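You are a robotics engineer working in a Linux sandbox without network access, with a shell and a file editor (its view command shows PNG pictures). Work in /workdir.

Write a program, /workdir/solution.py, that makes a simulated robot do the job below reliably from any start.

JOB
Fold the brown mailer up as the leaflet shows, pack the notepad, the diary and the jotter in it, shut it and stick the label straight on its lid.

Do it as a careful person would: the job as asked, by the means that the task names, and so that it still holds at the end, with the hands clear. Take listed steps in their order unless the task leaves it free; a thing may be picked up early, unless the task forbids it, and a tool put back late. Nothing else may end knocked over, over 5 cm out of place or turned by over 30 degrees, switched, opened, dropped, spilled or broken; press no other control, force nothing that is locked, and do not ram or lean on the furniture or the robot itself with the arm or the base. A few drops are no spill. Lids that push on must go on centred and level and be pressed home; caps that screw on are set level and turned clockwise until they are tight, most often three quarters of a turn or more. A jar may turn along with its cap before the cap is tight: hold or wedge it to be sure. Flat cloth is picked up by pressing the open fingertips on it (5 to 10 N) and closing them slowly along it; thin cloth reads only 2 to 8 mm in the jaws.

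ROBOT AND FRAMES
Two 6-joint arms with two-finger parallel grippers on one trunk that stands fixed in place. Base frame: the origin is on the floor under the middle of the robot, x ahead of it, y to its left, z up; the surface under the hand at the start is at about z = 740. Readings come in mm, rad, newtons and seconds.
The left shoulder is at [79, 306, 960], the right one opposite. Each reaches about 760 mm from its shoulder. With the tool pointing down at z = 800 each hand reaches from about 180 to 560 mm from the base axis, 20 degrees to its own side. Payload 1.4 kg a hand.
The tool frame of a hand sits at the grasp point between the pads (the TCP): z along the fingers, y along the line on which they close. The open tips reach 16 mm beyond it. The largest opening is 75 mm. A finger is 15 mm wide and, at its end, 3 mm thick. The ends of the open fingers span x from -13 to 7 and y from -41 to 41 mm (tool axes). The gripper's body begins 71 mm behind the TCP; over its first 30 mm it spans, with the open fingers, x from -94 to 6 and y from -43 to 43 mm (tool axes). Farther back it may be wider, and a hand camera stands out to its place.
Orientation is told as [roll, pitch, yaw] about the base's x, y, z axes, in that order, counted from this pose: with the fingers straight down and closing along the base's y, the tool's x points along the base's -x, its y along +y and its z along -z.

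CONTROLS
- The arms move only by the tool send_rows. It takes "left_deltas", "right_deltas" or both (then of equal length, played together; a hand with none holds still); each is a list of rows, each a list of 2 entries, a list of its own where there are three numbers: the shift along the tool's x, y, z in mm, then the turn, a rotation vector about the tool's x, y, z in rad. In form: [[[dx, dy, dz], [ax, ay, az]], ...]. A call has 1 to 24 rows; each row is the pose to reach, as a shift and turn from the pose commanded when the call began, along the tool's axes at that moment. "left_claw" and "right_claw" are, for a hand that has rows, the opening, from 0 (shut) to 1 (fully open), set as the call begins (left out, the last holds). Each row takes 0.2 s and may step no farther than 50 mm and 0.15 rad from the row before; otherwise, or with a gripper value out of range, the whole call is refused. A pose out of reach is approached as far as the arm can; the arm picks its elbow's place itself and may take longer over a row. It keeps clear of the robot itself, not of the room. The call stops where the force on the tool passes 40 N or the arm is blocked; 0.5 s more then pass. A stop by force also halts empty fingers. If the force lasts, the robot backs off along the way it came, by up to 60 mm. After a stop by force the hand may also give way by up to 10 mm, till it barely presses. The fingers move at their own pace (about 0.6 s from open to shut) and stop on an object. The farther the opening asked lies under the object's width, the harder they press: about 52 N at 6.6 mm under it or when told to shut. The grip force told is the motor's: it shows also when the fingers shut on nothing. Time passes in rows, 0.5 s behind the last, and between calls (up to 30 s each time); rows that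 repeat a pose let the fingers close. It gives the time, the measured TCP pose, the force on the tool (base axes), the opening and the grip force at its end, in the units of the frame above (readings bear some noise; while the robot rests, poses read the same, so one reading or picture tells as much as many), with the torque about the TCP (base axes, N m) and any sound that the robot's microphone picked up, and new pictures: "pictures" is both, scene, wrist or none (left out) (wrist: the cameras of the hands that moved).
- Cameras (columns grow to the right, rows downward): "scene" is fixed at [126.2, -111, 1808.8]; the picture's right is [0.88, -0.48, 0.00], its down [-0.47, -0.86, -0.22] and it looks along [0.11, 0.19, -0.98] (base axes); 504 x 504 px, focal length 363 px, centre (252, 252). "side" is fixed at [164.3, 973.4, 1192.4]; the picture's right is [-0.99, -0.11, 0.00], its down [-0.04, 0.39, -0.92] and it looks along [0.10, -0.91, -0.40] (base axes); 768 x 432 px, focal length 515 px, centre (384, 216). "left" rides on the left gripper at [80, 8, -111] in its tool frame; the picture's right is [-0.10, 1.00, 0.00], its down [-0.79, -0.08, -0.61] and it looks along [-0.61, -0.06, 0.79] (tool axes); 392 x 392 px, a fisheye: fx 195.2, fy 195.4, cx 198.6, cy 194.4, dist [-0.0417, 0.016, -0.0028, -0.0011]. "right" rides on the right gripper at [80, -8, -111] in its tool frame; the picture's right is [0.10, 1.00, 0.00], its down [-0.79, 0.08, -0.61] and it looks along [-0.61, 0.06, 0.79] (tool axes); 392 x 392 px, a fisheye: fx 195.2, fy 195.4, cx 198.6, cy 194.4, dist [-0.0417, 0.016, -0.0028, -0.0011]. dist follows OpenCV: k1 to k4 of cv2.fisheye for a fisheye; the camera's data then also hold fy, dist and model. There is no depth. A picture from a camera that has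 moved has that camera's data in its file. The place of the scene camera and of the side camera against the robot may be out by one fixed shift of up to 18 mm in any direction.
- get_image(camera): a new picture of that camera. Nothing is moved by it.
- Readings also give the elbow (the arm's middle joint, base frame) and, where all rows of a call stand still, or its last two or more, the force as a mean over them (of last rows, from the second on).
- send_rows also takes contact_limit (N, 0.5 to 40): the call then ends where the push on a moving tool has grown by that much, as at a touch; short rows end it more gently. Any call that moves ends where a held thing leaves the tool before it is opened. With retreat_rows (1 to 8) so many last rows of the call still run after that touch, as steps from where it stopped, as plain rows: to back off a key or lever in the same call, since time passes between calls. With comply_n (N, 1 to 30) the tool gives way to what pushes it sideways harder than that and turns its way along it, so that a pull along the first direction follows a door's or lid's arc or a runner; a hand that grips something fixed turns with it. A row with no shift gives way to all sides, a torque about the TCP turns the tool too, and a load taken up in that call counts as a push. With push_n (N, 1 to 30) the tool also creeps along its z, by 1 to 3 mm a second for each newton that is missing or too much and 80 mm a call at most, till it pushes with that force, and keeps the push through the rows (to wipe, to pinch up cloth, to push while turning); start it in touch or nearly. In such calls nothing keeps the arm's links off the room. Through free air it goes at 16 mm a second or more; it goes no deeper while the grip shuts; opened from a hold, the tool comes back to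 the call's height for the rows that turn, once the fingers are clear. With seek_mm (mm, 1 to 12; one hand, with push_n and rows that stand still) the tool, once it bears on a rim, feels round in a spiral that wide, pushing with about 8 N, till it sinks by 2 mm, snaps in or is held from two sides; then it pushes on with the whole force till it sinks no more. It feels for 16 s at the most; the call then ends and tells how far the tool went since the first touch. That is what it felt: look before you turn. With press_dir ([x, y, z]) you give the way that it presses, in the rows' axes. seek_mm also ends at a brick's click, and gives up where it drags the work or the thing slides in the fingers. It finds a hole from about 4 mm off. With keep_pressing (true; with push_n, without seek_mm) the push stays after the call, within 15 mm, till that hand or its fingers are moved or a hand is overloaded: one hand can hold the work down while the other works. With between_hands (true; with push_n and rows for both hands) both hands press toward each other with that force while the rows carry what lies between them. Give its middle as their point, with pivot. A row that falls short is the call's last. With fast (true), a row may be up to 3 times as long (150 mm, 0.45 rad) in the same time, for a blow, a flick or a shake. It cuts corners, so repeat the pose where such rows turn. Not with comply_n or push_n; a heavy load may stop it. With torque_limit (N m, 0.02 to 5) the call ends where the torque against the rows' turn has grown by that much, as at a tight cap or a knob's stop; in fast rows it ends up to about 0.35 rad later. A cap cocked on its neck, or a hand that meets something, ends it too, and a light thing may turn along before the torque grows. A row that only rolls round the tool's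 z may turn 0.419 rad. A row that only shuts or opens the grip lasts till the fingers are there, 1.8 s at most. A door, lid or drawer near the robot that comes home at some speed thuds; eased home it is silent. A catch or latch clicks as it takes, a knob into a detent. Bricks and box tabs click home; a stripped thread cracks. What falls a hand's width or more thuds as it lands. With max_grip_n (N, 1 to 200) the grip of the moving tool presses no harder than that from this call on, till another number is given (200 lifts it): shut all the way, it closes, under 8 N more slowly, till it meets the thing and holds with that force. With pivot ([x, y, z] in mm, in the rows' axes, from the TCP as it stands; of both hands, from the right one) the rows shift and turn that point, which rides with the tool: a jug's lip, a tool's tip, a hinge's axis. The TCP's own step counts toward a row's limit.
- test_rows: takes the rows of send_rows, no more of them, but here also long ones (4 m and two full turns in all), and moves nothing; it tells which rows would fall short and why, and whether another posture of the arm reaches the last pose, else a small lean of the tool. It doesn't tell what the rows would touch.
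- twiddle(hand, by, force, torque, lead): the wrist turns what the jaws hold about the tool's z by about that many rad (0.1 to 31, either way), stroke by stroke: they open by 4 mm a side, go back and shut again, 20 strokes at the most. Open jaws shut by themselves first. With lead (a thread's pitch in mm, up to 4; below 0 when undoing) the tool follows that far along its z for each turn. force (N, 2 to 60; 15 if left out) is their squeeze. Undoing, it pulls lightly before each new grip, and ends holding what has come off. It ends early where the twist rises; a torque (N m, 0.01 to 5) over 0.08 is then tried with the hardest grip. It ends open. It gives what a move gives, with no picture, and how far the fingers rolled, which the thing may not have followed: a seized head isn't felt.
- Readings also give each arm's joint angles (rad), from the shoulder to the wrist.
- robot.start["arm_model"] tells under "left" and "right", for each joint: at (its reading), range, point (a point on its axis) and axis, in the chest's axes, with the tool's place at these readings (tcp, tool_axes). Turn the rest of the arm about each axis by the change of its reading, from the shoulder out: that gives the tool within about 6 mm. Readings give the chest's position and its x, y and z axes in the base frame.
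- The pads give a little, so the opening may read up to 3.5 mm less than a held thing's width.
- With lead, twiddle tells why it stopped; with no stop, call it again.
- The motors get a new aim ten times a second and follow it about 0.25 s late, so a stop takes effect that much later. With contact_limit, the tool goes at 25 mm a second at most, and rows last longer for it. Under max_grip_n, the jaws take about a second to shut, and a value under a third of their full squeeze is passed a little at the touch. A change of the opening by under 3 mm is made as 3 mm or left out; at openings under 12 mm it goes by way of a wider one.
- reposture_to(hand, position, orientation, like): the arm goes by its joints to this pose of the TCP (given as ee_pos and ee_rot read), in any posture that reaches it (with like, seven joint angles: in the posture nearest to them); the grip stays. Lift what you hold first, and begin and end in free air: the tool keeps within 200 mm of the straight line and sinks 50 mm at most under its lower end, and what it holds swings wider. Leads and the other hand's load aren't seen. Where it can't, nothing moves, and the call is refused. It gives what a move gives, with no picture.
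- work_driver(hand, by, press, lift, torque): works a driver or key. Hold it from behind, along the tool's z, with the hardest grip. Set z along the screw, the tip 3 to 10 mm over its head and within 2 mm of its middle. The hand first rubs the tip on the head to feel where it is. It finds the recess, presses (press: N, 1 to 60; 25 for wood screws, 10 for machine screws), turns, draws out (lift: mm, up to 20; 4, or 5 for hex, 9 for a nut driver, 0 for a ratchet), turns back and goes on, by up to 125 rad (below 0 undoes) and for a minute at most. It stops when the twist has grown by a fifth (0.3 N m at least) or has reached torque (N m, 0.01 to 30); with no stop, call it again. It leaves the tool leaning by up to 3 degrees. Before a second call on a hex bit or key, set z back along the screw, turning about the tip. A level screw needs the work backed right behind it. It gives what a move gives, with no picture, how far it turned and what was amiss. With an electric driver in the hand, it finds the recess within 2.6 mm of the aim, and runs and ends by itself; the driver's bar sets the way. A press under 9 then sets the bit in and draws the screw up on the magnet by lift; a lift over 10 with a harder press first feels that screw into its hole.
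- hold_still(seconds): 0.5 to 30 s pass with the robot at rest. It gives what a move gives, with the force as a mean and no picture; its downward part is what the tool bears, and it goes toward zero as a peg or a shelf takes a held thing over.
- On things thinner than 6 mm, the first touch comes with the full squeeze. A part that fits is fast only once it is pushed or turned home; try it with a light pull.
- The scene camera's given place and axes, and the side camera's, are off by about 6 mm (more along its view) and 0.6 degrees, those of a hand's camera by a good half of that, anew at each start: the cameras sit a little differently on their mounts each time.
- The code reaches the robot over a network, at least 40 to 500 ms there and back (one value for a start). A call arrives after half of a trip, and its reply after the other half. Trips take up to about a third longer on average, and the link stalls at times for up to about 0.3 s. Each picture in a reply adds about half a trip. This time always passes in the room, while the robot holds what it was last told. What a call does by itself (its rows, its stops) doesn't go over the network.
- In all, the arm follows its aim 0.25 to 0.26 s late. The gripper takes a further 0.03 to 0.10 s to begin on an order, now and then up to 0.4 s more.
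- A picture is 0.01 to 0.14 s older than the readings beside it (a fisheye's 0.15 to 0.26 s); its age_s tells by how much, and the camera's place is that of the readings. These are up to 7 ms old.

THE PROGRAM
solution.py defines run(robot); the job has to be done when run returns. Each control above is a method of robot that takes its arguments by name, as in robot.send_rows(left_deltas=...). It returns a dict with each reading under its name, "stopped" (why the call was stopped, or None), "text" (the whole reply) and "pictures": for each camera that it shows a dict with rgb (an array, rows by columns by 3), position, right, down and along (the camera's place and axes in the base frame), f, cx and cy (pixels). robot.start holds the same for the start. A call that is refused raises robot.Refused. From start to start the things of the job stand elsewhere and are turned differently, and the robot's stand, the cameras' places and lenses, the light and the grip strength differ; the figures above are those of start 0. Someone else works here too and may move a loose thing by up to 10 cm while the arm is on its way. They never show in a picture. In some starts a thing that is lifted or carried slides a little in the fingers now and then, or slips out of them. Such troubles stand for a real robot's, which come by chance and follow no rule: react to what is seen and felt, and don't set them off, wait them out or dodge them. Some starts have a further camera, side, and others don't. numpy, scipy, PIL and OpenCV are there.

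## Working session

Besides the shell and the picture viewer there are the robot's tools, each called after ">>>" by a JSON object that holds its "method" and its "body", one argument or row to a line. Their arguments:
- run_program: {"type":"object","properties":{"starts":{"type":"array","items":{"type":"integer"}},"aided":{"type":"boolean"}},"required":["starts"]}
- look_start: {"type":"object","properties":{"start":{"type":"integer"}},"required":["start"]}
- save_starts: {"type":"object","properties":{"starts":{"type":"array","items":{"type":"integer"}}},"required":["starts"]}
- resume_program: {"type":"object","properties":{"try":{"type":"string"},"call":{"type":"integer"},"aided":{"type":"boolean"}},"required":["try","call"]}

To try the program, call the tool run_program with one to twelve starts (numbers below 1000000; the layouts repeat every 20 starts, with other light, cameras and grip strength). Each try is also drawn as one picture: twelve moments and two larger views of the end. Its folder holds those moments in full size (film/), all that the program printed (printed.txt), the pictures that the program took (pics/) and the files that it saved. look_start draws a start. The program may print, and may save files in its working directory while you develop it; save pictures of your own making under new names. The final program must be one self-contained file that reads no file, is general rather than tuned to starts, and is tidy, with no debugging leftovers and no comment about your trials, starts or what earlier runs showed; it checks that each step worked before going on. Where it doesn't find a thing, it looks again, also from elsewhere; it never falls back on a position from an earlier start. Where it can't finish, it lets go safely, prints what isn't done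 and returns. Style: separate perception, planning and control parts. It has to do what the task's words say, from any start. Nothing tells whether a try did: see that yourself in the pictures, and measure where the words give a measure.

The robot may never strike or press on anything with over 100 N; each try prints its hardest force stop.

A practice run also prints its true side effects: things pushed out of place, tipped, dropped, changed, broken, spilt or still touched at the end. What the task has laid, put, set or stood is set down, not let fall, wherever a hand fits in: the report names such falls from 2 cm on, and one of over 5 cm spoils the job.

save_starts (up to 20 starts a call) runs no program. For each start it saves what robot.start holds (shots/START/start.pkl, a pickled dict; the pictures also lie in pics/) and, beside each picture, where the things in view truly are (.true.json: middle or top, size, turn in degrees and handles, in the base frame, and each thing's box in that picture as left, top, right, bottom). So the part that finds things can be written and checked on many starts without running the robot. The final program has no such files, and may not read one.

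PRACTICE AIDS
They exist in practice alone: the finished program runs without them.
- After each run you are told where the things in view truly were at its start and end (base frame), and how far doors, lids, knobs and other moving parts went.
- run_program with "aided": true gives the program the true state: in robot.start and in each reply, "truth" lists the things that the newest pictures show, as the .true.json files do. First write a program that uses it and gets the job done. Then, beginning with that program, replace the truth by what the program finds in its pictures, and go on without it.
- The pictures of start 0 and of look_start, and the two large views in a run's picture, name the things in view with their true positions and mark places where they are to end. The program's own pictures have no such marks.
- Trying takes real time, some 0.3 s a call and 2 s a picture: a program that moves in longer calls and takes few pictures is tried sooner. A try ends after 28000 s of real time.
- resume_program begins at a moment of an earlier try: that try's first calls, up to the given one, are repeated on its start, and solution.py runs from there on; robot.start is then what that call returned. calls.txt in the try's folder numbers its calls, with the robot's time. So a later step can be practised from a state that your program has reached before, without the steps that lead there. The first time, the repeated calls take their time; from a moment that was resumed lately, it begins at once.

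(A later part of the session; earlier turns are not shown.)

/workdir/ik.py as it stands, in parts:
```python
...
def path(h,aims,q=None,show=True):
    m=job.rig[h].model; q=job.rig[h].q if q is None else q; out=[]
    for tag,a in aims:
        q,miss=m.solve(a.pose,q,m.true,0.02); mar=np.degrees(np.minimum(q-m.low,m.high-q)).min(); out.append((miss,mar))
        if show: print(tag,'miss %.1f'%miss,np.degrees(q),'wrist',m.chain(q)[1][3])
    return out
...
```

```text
truly, at the start (base frame, mm): brown mailer middle [362.0, -131.0, 741.0], turned -80.0 degrees; notepad middle [423.0, 223.0, 748.0], turned 177.0 degrees; brown mailer inside top [366.0, -130.0, 743.0], turned -80.0 degrees; diary middle [475.0, 337.0, 748.0], turned 164.0 degrees; jotter middle [595.0, 145.0, 748.0], turned 168.0 degrees; label middle [398.0, -449.0, 815.0], turned -62.0 degrees; brown mailer front wall middle [276.0, -146.0, 741.0], turned to 0.0 degrees (shut 90.0, open 0.0); brown mailer right front ear middle [301.0, -275.0, 741.0], turned to -0.0 degrees (shut 90.0, open 0.0); brown mailer left front ear middle [254.0, -17.0, 741.0], turned to -0.0 degrees (shut 90.0, open 0.0); brown mailer back wall middle [449.0, -115.0, 741.0], turned to -0.0 degrees (shut 90.0, open 0.0); brown mailer right outer wall middle [387.0, -266.0, 741.0], turned to 0.0 degrees (shut 90.0, open 0.0); brown mailer left outer wall middle [338.0, 5.0, 741.0], turned to 0.0 degrees (shut 90.0, open 0.0); brown mailer right wall top middle [393.0, -298.0, 741.0], turned to 0.0 degrees (shut 90.0, open 0.0); brown mailer left wall top middle [332.0, 36.0, 741.0], turned to 0.0 degrees (shut 90.0, open 0.0); brown mailer right back ear middle [471.0, -244.0, 741.0], turned to 0.0 degrees (shut 90.0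, open 0.0); brown mailer left back ear middle [424.0, 14.0, 741.0], turned to 0.0 degrees (shut 90.0, open 0.0)
truly, at the end (base frame, mm): brown mailer middle [434.0, 2.0, 741.0], turned -90.0 degrees; notepad middle [434.0, -2.0, 751.0], turned 90.0 degrees; brown mailer inside top [438.0, 2.0, 743.0], turned -90.0 degrees; diary middle [430.0, -2.0, 767.0], turned 91.0 degrees; jotter middle [431.0, -2.0, 783.0], turned 91.0 degrees; label middle [436.0, -20.0, 799.0], turned -90.0 degrees; brown mailer lid middle [434.0, 2.0, 797.0], turned to 91.3 degrees (shut 90.0, open 0.0); brown mailer right wall top middle [435.0, -103.0, 800.0], turned to 90.4 degrees (shut 90.0, open 0.0); brown mailer back wall middle [492.0, 2.0, 771.0], turned to 91.0 degrees (shut 90.0, open 0.0); brown mailer left wall top middle [433.0, 107.0, 799.0], turned to 92.9 degrees (shut 90.0, open 0.0); brown mailer right lid wing middle [435.0, -90.0, 776.0], turned to 103.2 degrees (shut 90.0, open 0.0); brown mailer tuck flap middle [378.0, 1.0, 769.0], turned to 88.3 degrees (shut 90.0, open 0.0); brown mailer front wall middle [374.0, 1.0, 770.0], turned to 89.4 degrees (shut 90.0, open 0.0); brown mailer right inner wall middle [435.0, -100.0, 771.0], turned to 88.9 degrees (shut 90.0, open 0.0); brown mailer left lid wing middle [433.0, 94.0, 776.0], turned to 102.6 degrees (shut 90.0, open 0.0); brown mailer right back ear middle [467.0, -103.0, 769.0], turned to 89.5 degrees (shut 90.0, open 0.0)
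truly, parts that move: brown mailer front wall turns from 90 (shut) to 0 (open) degrees: 0 at the start, 0 to 161.7 on the way, 89.4 at the end; brown mailer right front ear turns from 90 (shut) to 0 (open) degrees: -0 at the start, -78.9 to 171.7 on the way, 89.5 at the end; brown mailer left front ear turns from 90 (shut) to 0 (open) degrees: -0 at the start, -78.9 to 165.9 on the way, 89.5 at the end; brown mailer back wall turns from 90 (shut) to 0 (open) degrees: -0 at the start, -0 to 92.2 on the way, 91 at the end; brown mailer right outer wall turns from 90 (shut) to 0 (open) degrees: 0 at the start, 0 to 90.5 on the way, 89.5 at the end; brown mailer left outer wall turns from 90 (shut) to 0 (open) degrees: 0 at the start, 0 to 90.5 on the way, 89.5 at the end; brown mailer right wall top turns from 90 (shut) to 0 (open) degrees: 0 at the start, 0 to 97.9 on the way, 90.4 at the end; brown mailer left wall top turns from 90 (shut) to 0 (open) degrees: 0 at the start, 0 to 98.2 on the way, 92.9 at the end
The mailer is folded, packed, shut and labelled.

start 718: the program ran to its end; ended at 750 s after 515 calls; force stops 0; side effects: none; picture: runs/179_start718/film.png
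truly, at the start (base frame, mm): brown mailer middle [407.0, -66.0, 741.0], turned -60.0 degrees; notepad middle [336.0, 329.0, 748.0], turned -76.0 degrees; brown mailer inside top [410.0, -64.0, 743.0], turned -60.0 degrees; diary middle [506.0, 238.0, 748.0], turned -119.0 degrees; jotter middle [491.0, 373.0, 748.0], turned 60.0 degrees; label middle [604.0, -322.0, 815.0], turned -59.0 degrees; brown mailer left front ear middle [267.0, 5.0, 741.0], turned to -0.0 degrees (shut 90.0, open 0.0); brown mailer left inner wall middle [307.0, 109.0, 741.0], turned to 0.0 degrees (shut 90.0, open 0.0); brown mailer front wall middle [331.0, -109.0, 741.0], turned to 0.0 degrees (shut 90.0, open 0.0); brown mailer left wall top middle [323.0, 82.0, 741.0], turned to 0.0 degrees (shut 90.0, open 0.0); brown mailer left back ear middle [417.0, 91.0, 741.0], turned to 0.0 degrees (shut 90.0, open 0.0); brown mailer left outer wall middle [339.0, 54.0, 741.0], turned to 0.0 degrees (shut 90.0, open 0.0); brown mailer left lid wing middle [501.0, 124.0, 741.0], turned to 0.0 degrees (shut 90.0, open 0.0); brown mailer right front ear middle [397.0, -223.0, 741.0], turned to -0.0 degrees (shut 90.0, open 0.0); brown mailer back wall middle [483.0, -22.0, 741.0], turned to -0.0 degrees (shut 90.0, open 0.0); brown mailer right outer wall middle [475.0, -185.0, 741.0], turned to 0.0 degrees (shut 90.0, open 0.0)
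truly, at the end (base frame, mm): brown mailer middle [366.0, -4.0, 741.0], turned -91.0 degrees; notepad middle [365.0, -4.0, 751.0], turned -91.0 degrees; brown mailer inside top [370.0, -4.0, 743.0], turned -91.0 degrees; diary middle [363.0, -6.0, 767.0], turned 89.0 degrees; jotter middle [365.0, -5.0, 783.0], turned -91.0 degrees; label middle [368.0, -27.0, 799.0], turned -92.0 degrees; brown mailer lid middle [366.0, -4.0, 797.0], turned to 91.0 degrees (shut 90.0, open 0.0); brown mailer back wall middle [424.0, -5.0, 771.0], turned to 91.3 degrees (shut 90.0, open 0.0); brown mailer right wall top middle [364.0, -109.0, 799.0], turned to 92.0 degrees (shut 90.0, open 0.0); brown mailer left wall top middle [368.0, 101.0, 799.0], turned to 92.3 degrees (shut 90.0, open 0.0); brown mailer right lid wing middle [364.0, -96.0, 776.0], turned to 103.2 degrees (shut 90.0, open 0.0); brown mailer tuck flap middle [309.0, -3.0, 769.0], turned to 88.5 degrees (shut 90.0, open 0.0); brown mailer right inner wall middle [364.0, -106.0, 771.0], turned to 87.3 degrees (shut 90.0, open 0.0); brown mailer right back ear middle [396.0, -110.0, 769.0], turned to 89.5 degrees (shut 90.0, open 0.0); brown mailer front wall middle [306.0, -3.0, 770.0], turned to 89.1 degrees (shut 90.0, open 0.0); brown mailer left lid wing middle [367.0, 88.0, 776.0], turned to 101.9 degrees (shut 90.0, open 0.0)
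truly, parts that move: brown mailer left front ear turns from 90 (shut) to 0 (open) degrees: -0 at the start, -78.8 to 163 on the way, 89.5 at the end; brown mailer left inner wall turns from 90 (shut) to 0 (open) degrees: 0 at the start, 0 to 104.7 on the way, 87 at the end; brown mailer front wall turns from 90 (shut) to 0 (open) degrees: 0 at the start, 0 to 161.7 on the way, 89.1 at the end; brown mailer left wall top turns from 90 (shut) to 0 (open) degrees: 0 at the start, 0 to 98.8 on the way, 92.3 at the end; brown mailer left back ear turns from 90 (shut) to 0 (open) degrees: 0 at the start, 0 to 172 on the way, 89.5 at the end; brown mailer left outer wall turns from 90 (shut) to 0 (open) degrees: 0 at the start, -0.4 to 90.5 on the way, 89.5 at the end; brown mailer left lid wing turns from 90 (shut) to 0 (open) degrees: 0 at the start, 0 to 172 on the way, 101.9 at the end; brown mailer right front ear turns from 90 (shut) to 0 (open) degrees: -0 at the start, -78.8 to 172 on the way, 89.5 at the end
The mailer is folded, packed, shut and labelled.

start 723: the program ran to its end; ended at 914 s after 526 calls; force stops 0; side effects: none; picture: runs/179_start723/film.png
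truly, at the start (base frame, mm): brown mailer middle [353.0, 103.0, 741.0], turned -89.0 degrees; notepad middle [314.0, 564.0, 748.0], turned 166.0 degrees; brown mailer inside top [357.0, 104.0, 743.0], turned -89.0 degrees; diary middle [454.0, 553.0, 748.0], turned -152.0 degrees; jotter middle [511.0, 375.0, 748.0], turned 42.0 degrees; label middle [245.0, -223.0, 815.0], turned -55.0 degrees; brown mailer right front ear middle [269.0, -29.0, 741.0], turned to -0.0 degrees (shut 90.0, open 0.0); brown mailer right outer wall middle [356.0, -34.0, 741.0], turned to -0.0 degrees (shut 90.0, open 0.0); brown mailer right wall top middle [356.0, -66.0, 741.0], turned to 0.0 degrees (shut 90.0, open 0.0); brown mailer front wall middle [265.0, 102.0, 741.0], turned to 0.0 degrees (shut 90.0, open 0.0); brown mailer right inner wall middle [357.0, -98.0, 741.0], turned to 0.0 degrees (shut 90.0, open 0.0); label feeder middle [276.0, -201.0, 777.0], turned -55.0 degrees; brown mailer right back ear middle [442.0, -26.0, 741.0], turned to 0.0 degrees (shut 90.0, open 0.0); brown mailer left inner wall middle [350.0, 305.0, 741.0], turned to 0.0 degrees (shut 90.0, open 0.0); brown mailer left wall top middle [350.0, 273.0, 741.0], turned to 0.0 degrees (shut 90.0, open 0.0); brown mailer back wall middle [441.0, 105.0, 741.0], turned to -0.0 degrees (shut 90.0, open 0.0)
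truly, at the end (base frame, mm): brown mailer middle [439.0, 48.0, 741.0], turned -86.0 degrees; notepad middle [438.0, 49.0, 751.0], turned 95.0 degrees; brown mailer inside top [443.0, 49.0, 743.0], turned -86.0 degrees; diary middle [432.0, 48.0, 767.0], turned 97.0 degrees; jotter middle [435.0, 48.0, 783.0], turned -84.0 degrees; label middle [435.0, 29.0, 799.0], turned -84.0 degrees; brown mailer lid middle [440.0, 48.0, 797.0], turned to 91.2 degrees (shut 90.0, open 0.0); brown mailer right wall top middle [447.0, -57.0, 800.0], turned to 86.1 degrees (shut 90.0, open 0.0); brown mailer back wall middle [497.0, 53.0, 771.0], turned to 91.1 degrees (shut 90.0, open 0.0); brown mailer left wall top middle [431.0, 153.0, 799.0], turned to 92.3 degrees (shut 90.0, open 0.0); brown mailer right lid wing middle [446.0, -44.0, 776.0], turned to 103.2 degrees (shut 90.0, open 0.0); brown mailer tuck flap middle [383.0, 44.0, 769.0], turned to 88.3 degrees (shut 90.0, open 0.0); brown mailer front wall middle [380.0, 44.0, 770.0], turned to 89.3 degrees (shut 90.0, open 0.0); brown mailer right inner wall middle [447.0, -53.0, 771.0], turned to 93.1 degrees (shut 90.0, open 0.0); brown mailer right back ear middle [479.0, -54.0, 769.0], turned to 89.5 degrees (shut 90.0, open 0.0); brown mailer left lid wing middle [432.0, 140.0, 776.0], turned to 102.6 degrees (shut 90.0, open 0.0)
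truly, parts that move: brown mailer right front ear turns from 90 (shut) to 0 (open) degrees: -0 at the start, -78.8 to 169.9 on the way, 89.5 at the end; brown mailer right outer wall turns from 90 (shut) to 0 (open) degrees: -0 at the start, -0 to 90.5 on the way, 89.5 at the end; brown mailer right wall top turns from 90 (shut) to 0 (open) degrees: 0 at the start, 0 to 98.1 on the way, 86.1 at the end; brown mailer front wall turns from 90 (shut) to 0 (open) degrees: 0 at the start, 0 to 161.8 on the way, 89.3 at the end; brown mailer right inner wall turns from 90 (shut) to 0 (open) degrees: 0 at the start, 0 to 111.2 on the way, 93.1 at the end; brown mailer right back ear turns from 90 (shut) to 0 (open) degrees: 0 at the start, 0 to 172 on the way, 89.5 at the end; brown mailer left inner wall turns from 90 (shut) to 0 (open) degrees: 0 at the start, 0 to 109 on the way, 86.9 at the end; brown mailer left wall top turns from 90 (shut) to 0 (open) degrees: 0 at the start, 0 to 98.4 on the way, 92.3 at the end
The mailer is folded, packed, shut and labelled.

start 730: the program ran to its end; ended at 908 s after 516 calls; force stops 0; side effects: none; picture: runs/179_start730/film.png
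truly, at the start (base frame, mm): brown mailer middle [249.0, -35.0, 741.0], turned -81.0 degrees; notepad middle [499.0, 280.0, 748.0], turned -34.0 degrees; brown mailer inside top [253.0, -35.0, 743.0], turned -81.0 degrees; diary middle [220.0, 232.0, 748.0], turned 175.0 degrees; jotter middle [486.0, 165.0, 748.0], turned -14.0 degrees; label middle [357.0, -345.0, 815.0], turned -126.0 degrees; brown mailer right back ear middle [355.0, -151.0, 741.0], turned to 0.0 degrees (shut 90.0, open 0.0); brown mailer right outer wall middle [270.0, -171.0, 741.0], turned to 0.0 degrees (shut 90.0, open 0.0); brown mailer back wall middle [336.0, -21.0, 741.0], turned to -0.0 degrees (shut 90.0, open 0.0); brown mailer right wall top middle [275.0, -203.0, 741.0], turned to 0.0 degrees (shut 90.0, open 0.0); brown mailer right lid wing middle [441.0, -124.0, 741.0], turned to 0.0 degrees (shut 90.0, open 0.0); brown mailer right inner wall middle [281.0, -234.0, 741.0], turned to 0.0 degrees (shut 90.0, open 0.0); brown mailer lid middle [421.0, -8.0, 741.0], turned to -0.0 degrees (shut 90.0, open 0.0); brown mailer right front ear middle [184.0, -178.0, 741.0], turned to -0.0 degrees (shut 90.0, open 0.0); brown mailer front wall middle [162.0, -49.0, 741.0], turned to 0.0 degrees (shut 90.0, open 0.0); brown mailer tuck flap middle [503.0, 5.0, 741.0], turned to -0.0 degrees (shut 90.0, open 0.0)
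truly, at the end (base frame, mm): brown mailer middle [358.0, 8.0, 741.0], turned -93.0 degrees; notepad middle [360.0, 11.0, 751.0], turned -91.0 degrees; brown mailer inside top [362.0, 8.0, 743.0], turned -93.0 degrees; diary middle [357.0, 6.0, 767.0], turned 88.0 degrees; jotter middle [358.0, 4.0, 783.0], turned -92.0 degrees; label middle [359.0, -13.0, 799.0], turned -93.0 degrees; brown mailer lid middle [358.0, 8.0, 797.0], turned to 91.1 degrees (shut 90.0, open 0.0); brown mailer right wall top middle [352.0, -97.0, 800.0], turned to 88.6 degrees (shut 90.0, open 0.0); brown mailer back wall middle [416.0, 5.0, 771.0], turned to 91.2 degrees (shut 90.0, open 0.0); brown mailer left wall top middle [364.0, 113.0, 799.0], turned to 93.2 degrees (shut 90.0, open 0.0); brown mailer right lid wing middle [352.0, -84.0, 776.0], turned to 103.2 degrees (shut 90.0, open 0.0); brown mailer tuck flap middle [301.0, 12.0, 769.0], turned to 88.4 degrees (shut 90.0, open 0.0); brown mailer right inner wall middle [352.0, -93.0, 771.0], turned to 90.7 degrees (shut 90.0, open 0.0); brown mailer front wall middle [298.0, 12.0, 770.0], turned to 89.2 degrees (shut 90.0, open 0.0); brown mailer right back ear middle [384.0, -99.0, 769.0], turned to 89.5 degrees (shut 90.0, open 0.0); brown mailer left lid wing middle [363.0, 100.0, 776.0], turned to 102.6 degrees (shut 90.0, open 0.0)
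truly, parts that move: brown mailer right back ear turns from 90 (shut) to 0 (open) degrees: 0 at the start, 0 to 172 on the way, 89.5 at the end; brown mailer right outer wall turns from 90 (shut) to 0 (open) degrees: 0 at the start, 0 to 90.5 on the way, 89.5 at the end; brown mailer back wall turns from 90 (shut) to 0 (open) degrees: -0 at the start, -0 to 92.3 on the way, 91.2 at the end; brown mailer right wall top turns from 90 (shut) to 0 (open) degrees: 0 at the start, 0 to 98.2 on the way, 88.6 at the end; brown mailer right lid wing turns from 90 (shut) to 0 (open) degrees: 0 at the start, -0.5 to 172 on the way, 103.2 at the end; brown mailer right inner wall turns from 90 (shut) to 0 (open) degrees: 0 at the start, 0 to 107 on the way, 90.7 at the end; brown mailer lid turns from 90 (shut) to 0 (open) degrees: -0 at the start, -1 to 91.5 on the way, 91.1 at the end; brown mailer right front ear turns from 90 (shut) to 0 (open) degrees: -0 at the start, -78.9 to 171.2 on the way, 89.5 at the end
The mailer is folded, packed, shut and labelled.
```

```bash
cd /workdir; ls runs/179_start708; head -5 runs/179_start708/calls.txt; for d in runs/179_start*; do echo "$d: $(cat $d/printed.txt | tr '\n' '|')"; done; echo; for r in 178 179; do grep -h -o -i "stopped[^;]*" runs/${r}_start*/calls.txt | sed 's/[0-9.]\+/N/g' | cut -c1-90 | sort | uniq -c | sort -rn | head -8; done; grep -n -i "force\b.*40\|40 N" runs/179_start708/calls.txt | head; grep -l -i "left the\|slip" runs/179_start*/calls.txt runs/178_start*/calls.txt
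python3 - <<'E'
import glob,cv2,numpy as np
t=[]
for d in sorted(glob.glob('runs/179_start*')):
    f=sorted(glob.glob(d+'/film/*.png'))
    f=[x for x in f if 'end' not in x] or f
    im=cv2.resize(cv2.imread(f[-1]),(450,450)); cv2.putText(im,d[-3:],(3,18),0,0.7,(0,255,255),2); t.append(im)
print(f)
cv2.imwrite('ends179.png',np.vstack([np.hstack(t[i:i+4]) for i in range(0,12,4)]))
E
```

```text
calls.txt
film
film.png
pics
printed.txt
solution.py
1 2.4 s send_rows
2 2.5 s get_image
3 2.6 s get_image
4 2.7 s get_image
5 5.2 s send_rows
runs/179_start603: The mailer is folded, packed, shut and labelled.|
runs/179_start702: The mailer is folded, packed, shut and labelled.|
runs/179_start705: The mailer is folded, packed, shut and labelled.|
runs/179_start707: The mailer is folded, packed, shut and labelled.|
runs/179_start708: The mailer is folded, packed, shut and labelled.|
runs/179_start711: The mailer is folded, packed, shut and labelled.|
runs/179_start713: The mailer is folded, packed, shut and labelled.|
runs/179_start714: The mailer is folded, packed, shut and labelled.|
runs/179_start716: The mailer is folded, packed, shut and labelled.|
runs/179_start718: The mailer is folded, packed, shut and labelled.|
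runs/179_start723: The mailer is folded, packed, shut and labelled.|
runs/179_start730: The mailer is folded, packed, shut and labelled.|

['runs/179_start730/film/00_0s.png', 'runs/179_start730/film/01_85s.png', 'runs/179_start730/film/02_153s.png', 'runs/179_start730/film/03_241s.png', 'runs/179_start730/film/04_361s.png', 'runs/179_start730/film/05_452s.png', 'runs/179_start730/film/06_556s.png', 'runs/179_start730/film/07_638s.png', 'runs/179_start730/film/08_732s.png', 'runs/179_start730/film/09_796s.png', 'runs/179_start730/film/10_839s.png', 'runs/179_start730/film/11_908s.png']
```

View /workdir/ends179.png

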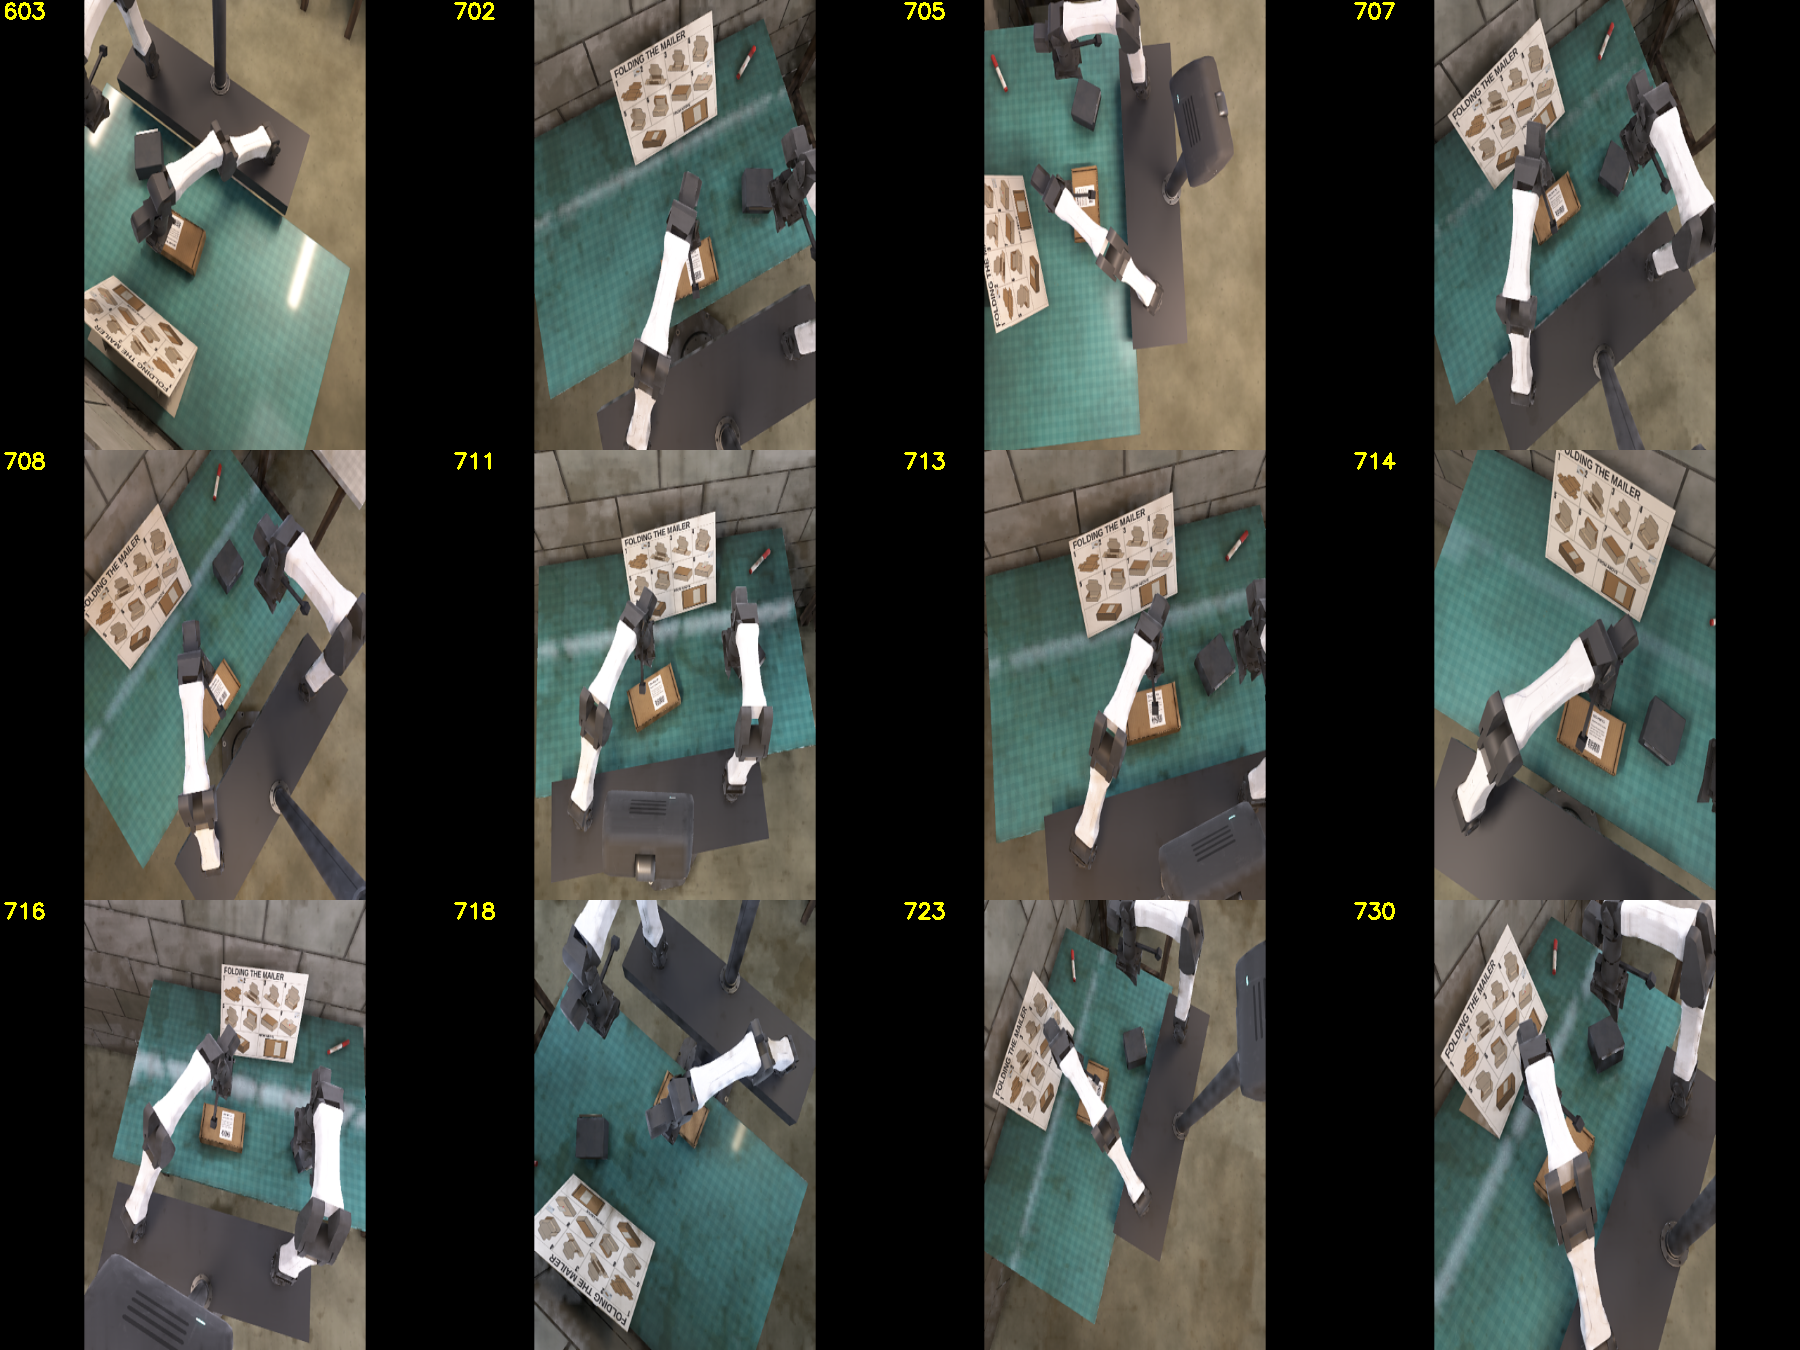

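```bash
cd /workdir; f=$(grep -l "class Labeller" src/*.py); sed -n 1,200p $f | grep -n -i "lid\|middle\|centre\|off" | head -40; python3 - <<'E'
import glob,cv2,numpy as np
t=[]
for s in (711,714,716):
    f=sorted(glob.glob(f'runs/179_start{s}/pics/*_left.png'))[-1]; t.append(cv2.resize(cv2.imread(f),(600,600),interpolation=cv2.INTER_CUBIC))
im=cv2.imread(sorted(glob.glob('runs/179_start714/film/*.png'))[-1]); print(im.shape)
h,w=im.shape[:2]; lf=im[0:int(h*.42),int(w*.38):int(w*.78)]; lf=cv2.resize(lf,(1800//2,int(900*lf.shape[0]/lf.shape[1])),interpolation=cv2.INTER_CUBIC)
b=np.zeros((lf.shape[0],1800,3),np.uint8); b[:,:900]=lf
cv2.imwrite('lab179.png',np.vstack([np.hstack(t),b]))
E
```

```text
4:    """Takes the label off its feeder with the right hand and sticks it on the lid."""
26:        """Gives a hold in which the label can be both taken and laid, sliding the mailer where that needs it."""
83:        self.back_off(LEFT)
89:        self.back_off(RIGHT)
92:        """Look at the label over the lid; gives the pose to lay it at, allowing for how it sits in the fingers."""
106:        """Lower the label onto the lid, far end first, and let it go while the left hand holds it down."""
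120:        self.lift_off([LEFT], 45)
134:            self.lift_off([LEFT], 15)
135:        self.lift_off([LEFT], 90)
138:        self.scene.locate({"lid": 90})
142:            raise Failed("the label is not seen to lie straight on the lid")
(400, 640, 3)
```

View /workdir/lab179.png

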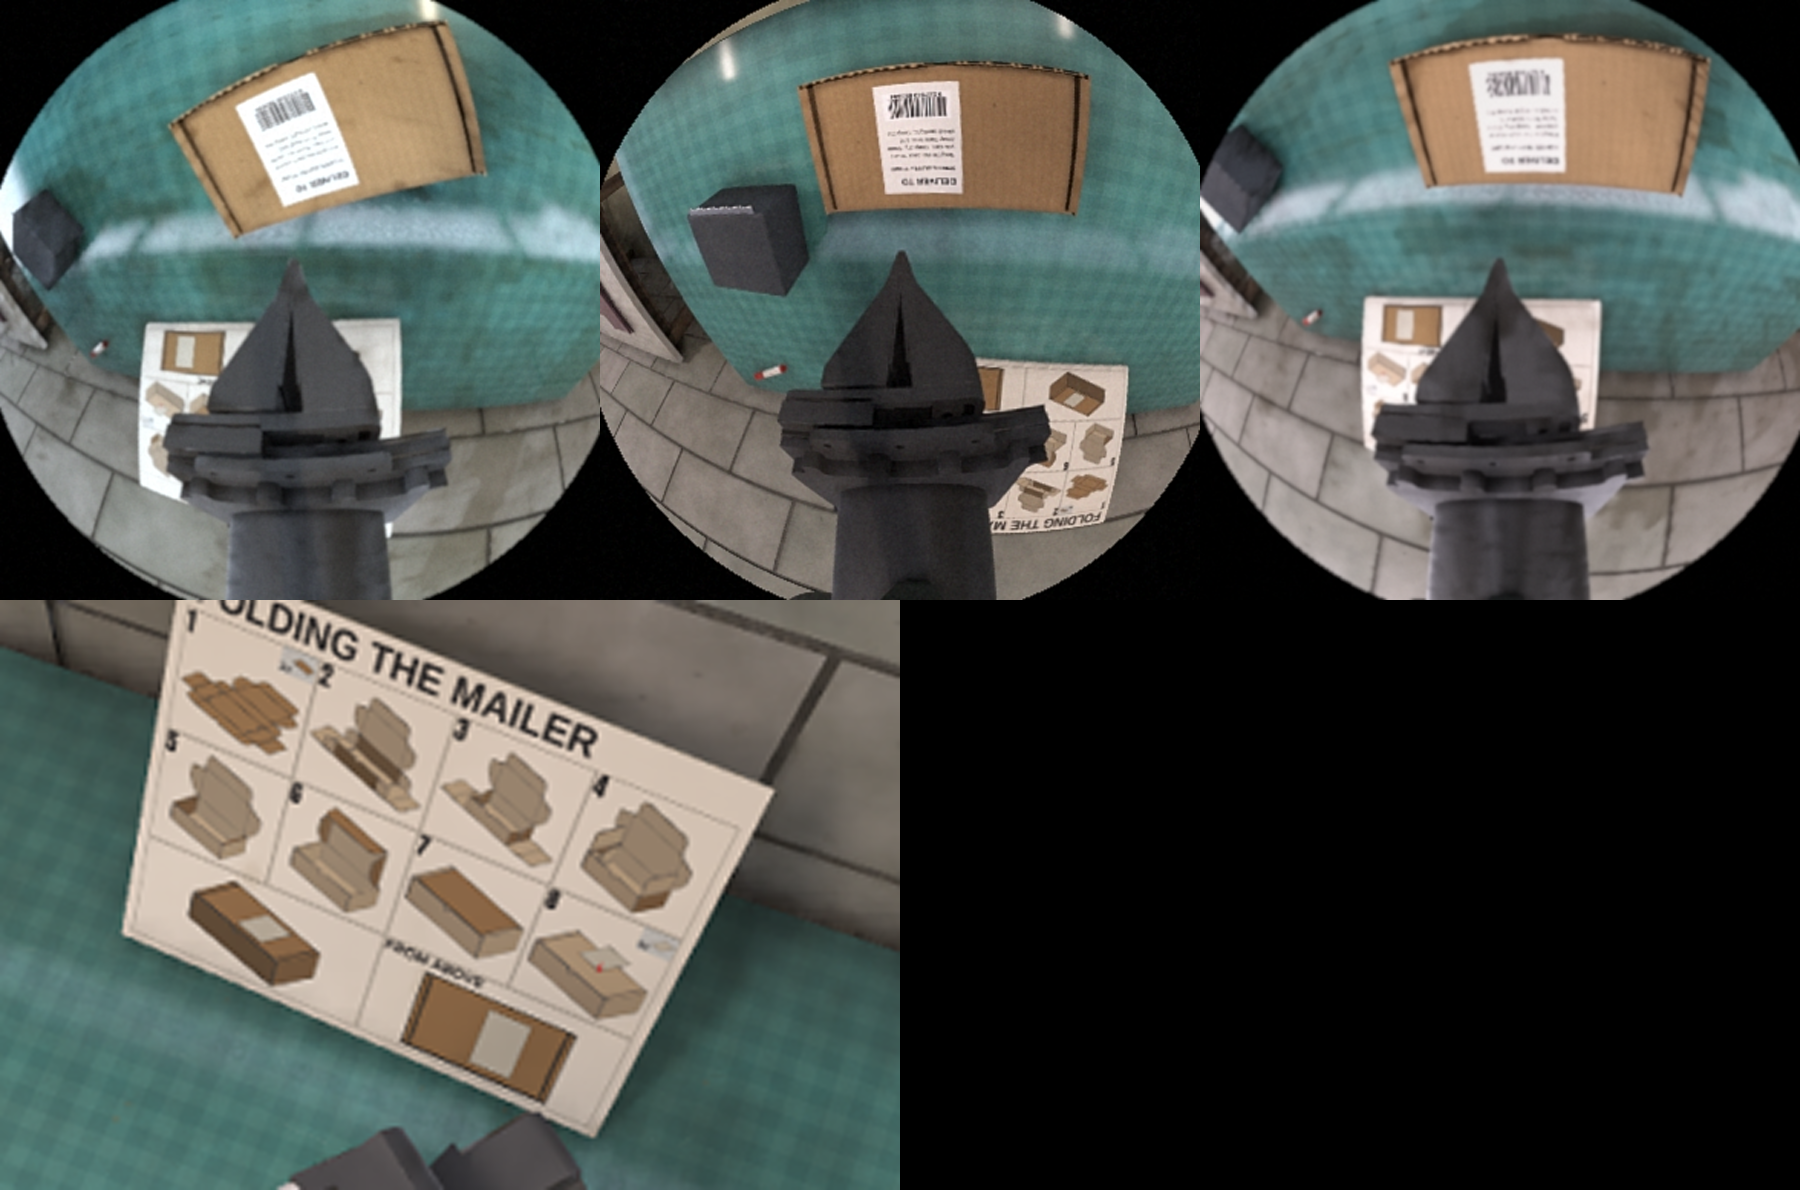

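```bash
cd /workdir; sed -n 56,175p src/i_packer.py
```

```text
        """Take a book along a way by the fingertips, which press on it this far from the middle of its top."""
        books = self.scene.books
        if not self.sight(book, among):
            return
        top = Aim(books[book].p + offset, R)
        try:
            self.travel(LEFT, top.shifted((0, 0, 50)), claws={LEFT: 0})
            self.touch({LEFT: top})
            self.press([LEFT], 7)
            self.slide({LEFT: [vec(x, y, self.rig[LEFT].aim.place[2]) for x, y, _ in way + offset]})
            self.lift_off([LEFT], 50)
        except Blocked:
            self.back_off(LEFT)
        books[book] = Pose(way[-1], books[book].R)
        self.sight(book, among)

    def pack(self):
        for layer in range(self.scene.packed, len(BOOKS)):
            book = BOOKS[layer]
            self.keep_box_in_place()
            for _ in range(4):
                try:
                    self.stow(self.fetch(book, BOOKS[layer:]), layer)
                except Blocked:
                    self.set_down()
                if self.lies_packed(book, layer):
                    break
            else:
                raise Failed(f"the {book} does not get into the mailer")
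            self.scene.packed += 1

    def fetch(self, book, among):
        """Pick a book up; gives the hand's lean."""
        rig = self.rig
        self.sight(book, among)
        for _ in range(6):
            grasp = self.grasp(book, among)
            if not grasp:
                self.slide_one([book], among,
                               lambda points, _: clearance([patch(-70, 70, -120, 150)], [self.box], points))
                continue
            self.travel(LEFT, book_aim(*grasp, 110), claws={LEFT: FULL_OPENING})
            if self.sight(book, among, self.scene.look(LEFT)):
                break
        else:
            raise Failed(f"the {book} cannot be taken")
        pose, lean = grasp
        seen = self.scene.books[book]
        pose = Pose(seen.p, pose.R @ rz(wrap(seen.yaw - pose.yaw, 180)))
        rig.move({LEFT: book_aim(pose, lean, 26)}, rest=1)
        rig.move({LEFT: book_aim(pose, lean, 4)}, speed=30, rest=1)
        rig.grip(LEFT, 0, 6, max_grip_n=45)
        if abs(rig[LEFT].width - BOOK[1]) > 6:
            raise Blocked(f"the {book} is not between the fingers")
        rig.move({LEFT: book_aim(pose, lean, 44)}, speed=60)
        return lean

    def in_box(self, lean, u, v, z, force=NO_FORCE):
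        """The hand with a book across the box, tilted so that the gripper keeps off the upright lid."""
        return Aim(self.box((u, v, z)), self.box.R @ ry(-8) @ rz(-90) @ hand_axes(0, lean, 0), force, BOOK_GRIP)

    def stow(self, lean, layer):
        rig, rest = self.rig, 8 + BOOK[2] * layer
        self.travel(LEFT, self.in_box(lean, -15, 215, 46))
        self.scene.locate()
        rig.move({LEFT: [self.in_box(lean, *place, 100) for place in ((-15, 200), (-15, 60), (-8, 0))]}, speed=150,
                 rest=1)
        rig.move({LEFT: self.in_box(lean, 0, 0, rest + 26)}, speed=80)
        rig.move({LEFT: [self.in_box(lean, 0, 0, rest + 1), self.in_box(lean, 0, 0, rest, (0, 0, -2))]}, speed=25,
                 rest=1)
        rig.grip(LEFT, 63, 2)
        rig.move({LEFT: [self.in_box(lean, 0, 0, rest + 4), self.in_box(lean, -12, 0, 95)]}, speed=80)
        rig.move({LEFT: self.in_box(lean, -20, 20, 125)}, rest=1)

    def set_down(self):
        """After a stop: put a book that is still held down below the hand, and clear the hand."""
        rig, arm = self.rig, self.rig[LEFT]
        with suppress(Blocked):
            if abs(arm.width - BOOK[1]) < 6:
                rig.move({LEFT: arm.aim.shifted((0, 0, TABLE_Z + 2 - arm.aim.place[2]))}, speed=25, contact_limit=8)
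        with suppress(Blocked):
            rig.grip(LEFT, 68)
        self.back_off(LEFT)

    def lies_packed(self, book, layer):
        inside = table_grid(6, (-24, 25), (-40, 41), CARD + BOOK[2] * (layer + 1))
        picture = self.scene.look(LEFT)[0]
        self.rig.move({LEFT: self.in_box(0, -25, 215, 130)}, rest=1)
        self.scene.locate()
        return picture.at(cover(picture, book), self.box(inside)).mean() > 0.3
```

```bash
cd /workdir; python3 - <<'E'
import glob,os
for d in sorted(glob.glob('runs/179_start*')):
    names=sorted((os.path.basename(f)[:-4] for f in glob.glob(d+'/pics/*.png')),key=lambda n:(int(n.split('_')[0]),n))
    groups=[];last=-9
    for n in names[4:]:
        k,c=n.split('_');k=int(k)
        if k-last>1: groups.append([k,''])
        groups[-1][1]+=c[0].upper() if c!='scene' else 's'; last=k
    print(d[-3:],' '.join(f'{g}' if g!='L' else f'[{k}L]' for k,g in groups[20:]))
E
```

```text
603 sLR sLR sLR sLR sLR sLR sLR sLR sLR sLR sLR sLR sLR sLR sLR sLR sLR sLR sLR Ls [323L] sLR [338L] sLR Ls [347L] sLR [362L] sLR Ls [371L] sLR [386L] sLRsLR sLR sLR sLR sLR sLR sLR Rs sLR Rs sLRL sLRL
702 sLR sLR sLR sLR sLR sLR sLR sLR sLR sLR sLR sLR sLR sLR sLR sLR sLR sLR sLR sLR Ls [340L] sLR [355L] sLR Ls [364L] sLR [379L] sLR Ls [388L] sLR [403L] sLRsLR sLR sLR sLR sLR sLR sLR Rs sLRL sLRL
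705 sLR sLR sLR sLR sLR sLR sLR sLR sLR sLR sLR sLR sLR sLR sLR sLR sLR sLR Ls [310L] sLR [325L] sLR Ls [334L] sLR [349L] sLR Ls [358L] sLR [373L] sLRsLR sLR sLR sLR sLR sLR sLR Rs sLRL sLRL
707 sLR sLR sLR sLR sLR sLR sLR sLR sLR sLR sLR sLR sLR sLR sLR sLR sLR sLR sLR sLR sLR sLR sLR Ls [349L] sLR [364L] sLR Ls [373L] sLR [388L] sLR Ls [397L] sLR [412L] sLRsLR sLR sLR sLR sLR sLR sLR Rs sLR Rs sLRL sLRL
708 sLR sLR sLR sLR sLR sLR sLR sLR sLR sLR sLR sLR sLR sLR sLR sLR sLR sLR sLR sLR Ls [337L] sLR [352L] sLR Ls [361L] sLR [376L] sLR Ls [385L] sLR [400L] sLRsLR sLR sLR sLR sLR sLR sLR Rs sLRL sLRL
711 sLR sLR sLR sLR sLR sLR sLR sLR sLR sLR sLR sLR sLR sLR sLR sLR sLR sLR sLR sLR Ls [319L] sLR [334L] sLR Ls [343L] sLR [358L] sLR Ls [367L] sLR [383L] sLRsLR sLR sLR sLR sLR sLR sLR Rs sLR Rs sLRL sLRL
713 sLR sLR sLR sLR sLR sLR sLR sLR sLR sLR sLR sLR sLR sLR sLR sLR sLR sLR sLR Ls [321L] sLR [336L] sLR Ls [345L] sLR [360L] sLR Ls [369L] sLR [385L] sLRsLR sLR sLR sLR sLR sLR sLR Rs sLRL sLRL
714 sLR sLR sLR sLR sLR sLR sLR sLR sLR sLR sLR sLR sLR sLR sLR sLR sLR sLR sLR sLR sLR Ls [334L] sLR [349L] sLR Ls [358L] sLR [373L] sLR Ls [382L] sLR [397L] sLRsLR sLR sLR sLR sLR sLR sLR Rs sLRL sLRL
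716 sLR sLR sLR sLR sLR sLR sLR sLR sLR sLR sLR sLR sLR sLR sLR sLR sLR sLR sLR sLR Ls [324L] sLR [339L] sLR Ls [348L] sLR [363L] sLR Ls [372L] sLR [387L] sLRsLR sLR sLR sLR sLR sLR sLR Rs sLR Rs sLRL sLRL
718 sLR sLR sLR sLR sLR sLR sLR sLR sLR sLR sLR sLR sLR sLR sLR sLR sLR sLR Ls [316L] sLR [331L] sLR Ls [340L] sLR [356L] sLR Ls [365L] sLR [381L] sLRsLR sLR sLR sLR sLR sLR sLR Rs sLRL sLRL
723 sLR sLR sLR sLR sLR sLR sLR sLR sLR sLR sLR sLR sLR sLR sLR sLR Ls [301L] [311L] sLR Ls [320L] sLR [335L] sLR Ls [344L] sLR [359L] sLR Ls [368L] sLR [383L] sLRsLR sLR sLR sLR sLR sLR sLR Rs sLR Rs sLRL sLRL
730 sLR sLR sLR sLR sLR sLR sLR sLR sLR sLR sLR sLR sLR sLR sLR sLR sLR sLR sLR sLR Ls [331L] sLR [346L] sLR Ls [355L] sLR [370L] sLR Ls [379L] sLR [394L] sLRsLR sLR sLR sLR sLR sLR sLR Rs sLRL sLRL
```

```bash
cd /workdir; sed -n 298,322p runs/179_start723/calls.txt | tr '\n' ';'; python3 - <<'E'
import glob,cv2,numpy as np,os
fs=[f for f in sorted(glob.glob('runs/179_start723/pics/*.png')) if 297<=int(os.path.basename(f)[:3])<=336 and 'right' not in f][:12]
t=[]
for f in fs:
    im=cv2.resize(cv2.imread(f),(400,400)); cv2.putText(im,os.path.basename(f)[:-4],(3,16),0,0.6,(0,255,255),2); t.append(im)
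while len(t)%4: t.append(np.zeros_like(t[0]))
cv2.imwrite('m723.png',np.vstack([np.hstack(t[i:i+4]) for i in range(0,len(t),4)]))
E
cmp solution.py final_179.py && cmp solution.py runs/179_start723/solution.py && echo same; grep -n "open(\|imread\|imwrite\|pickle\|truth" solution.py; grep -n "print(" solution.py
```

```text
298 546.6 s send_rows;299 546.9 s get_image;300 547.4 s get_image;301 547.9 s get_image;302 551.5 s send_rows;303 553.3 s send_rows;304 555.5 s send_rows;305 557.2 s send_rows;306 559.5 s send_rows;307 560.7 s send_rows;308 561.0 s get_image;309 563.2 s send_rows;310 563.5 s get_image;311 564.0 s get_image;312 564.5 s get_image;313 570.2 s send_rows;314 570.6 s get_image;315 571.1 s get_image;316 574.1 s send_rows;317 574.5 s get_image;318 577.1 s send_rows;319 578.9 s send_rows;320 581.5 s send_rows;321 583.2 s send_rows;322 588.3 s send_rows;same
926:def footprint(pose, size):
974:        self.feeder, self.table = footprint(scene.feeder, FEEDER), scene.table
1061:    outlines = places[:, None] + footprint(book, BOOK) - book.p
1115:        if other != name and clearance_of(lane, footprint(books[other], BOOK)) < 4 and (found := plan(other, off_way)):
1177:    box, feeder = scene.box, footprint(scene.feeder, FEEDER)
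1645:                scene.table = FreeTable(pictures, outlines + [footprint(p, BOOK + 8) for p in scene.books.values()])
2255:            books = [b for b in BOOKS if room(footprint(scene.books[b], BOOK)) < least or not self.grasp(b)]
2661:            print(f"Trying again: {trouble}.")
2673:            print(f"Stopped: {trouble}.")
2674:            print("Not done:", "; ".join(left[0] for left in STEPS[index:]) + ".")
2677:        print("The mailer is folded, packed, shut and labelled.")
```

View /workdir/m723.png

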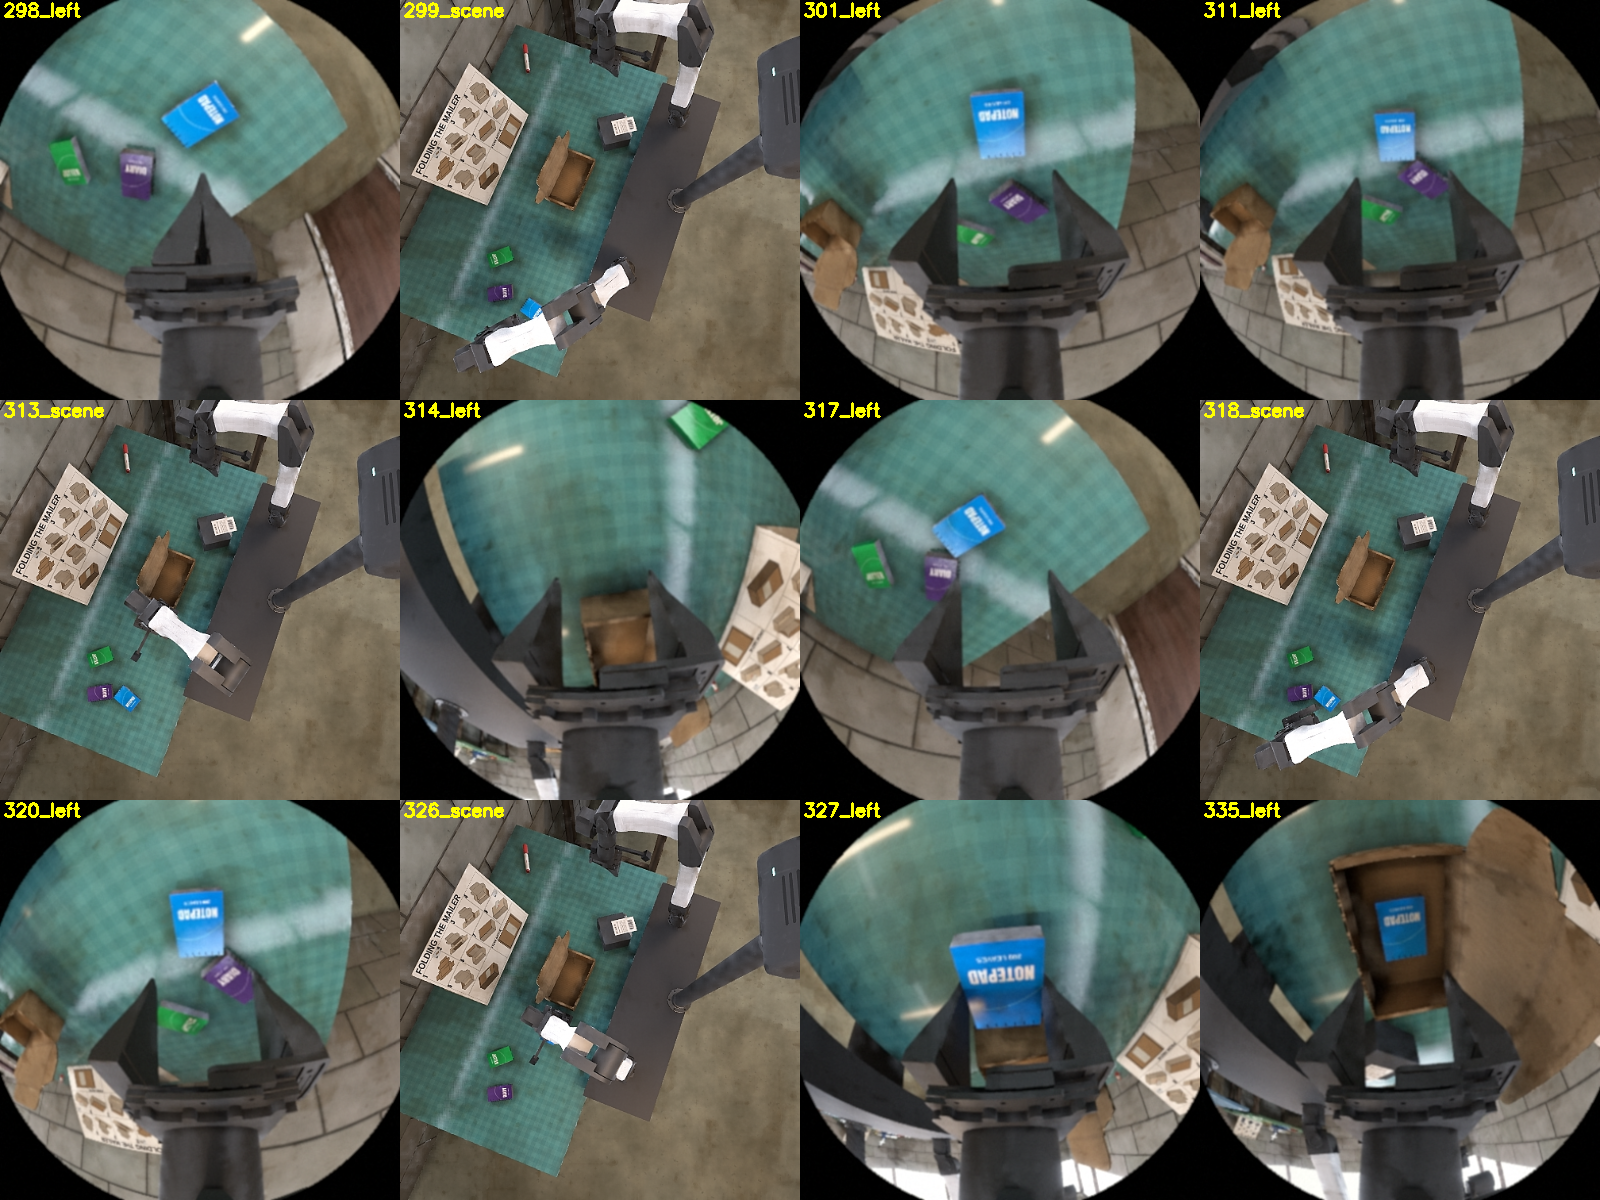

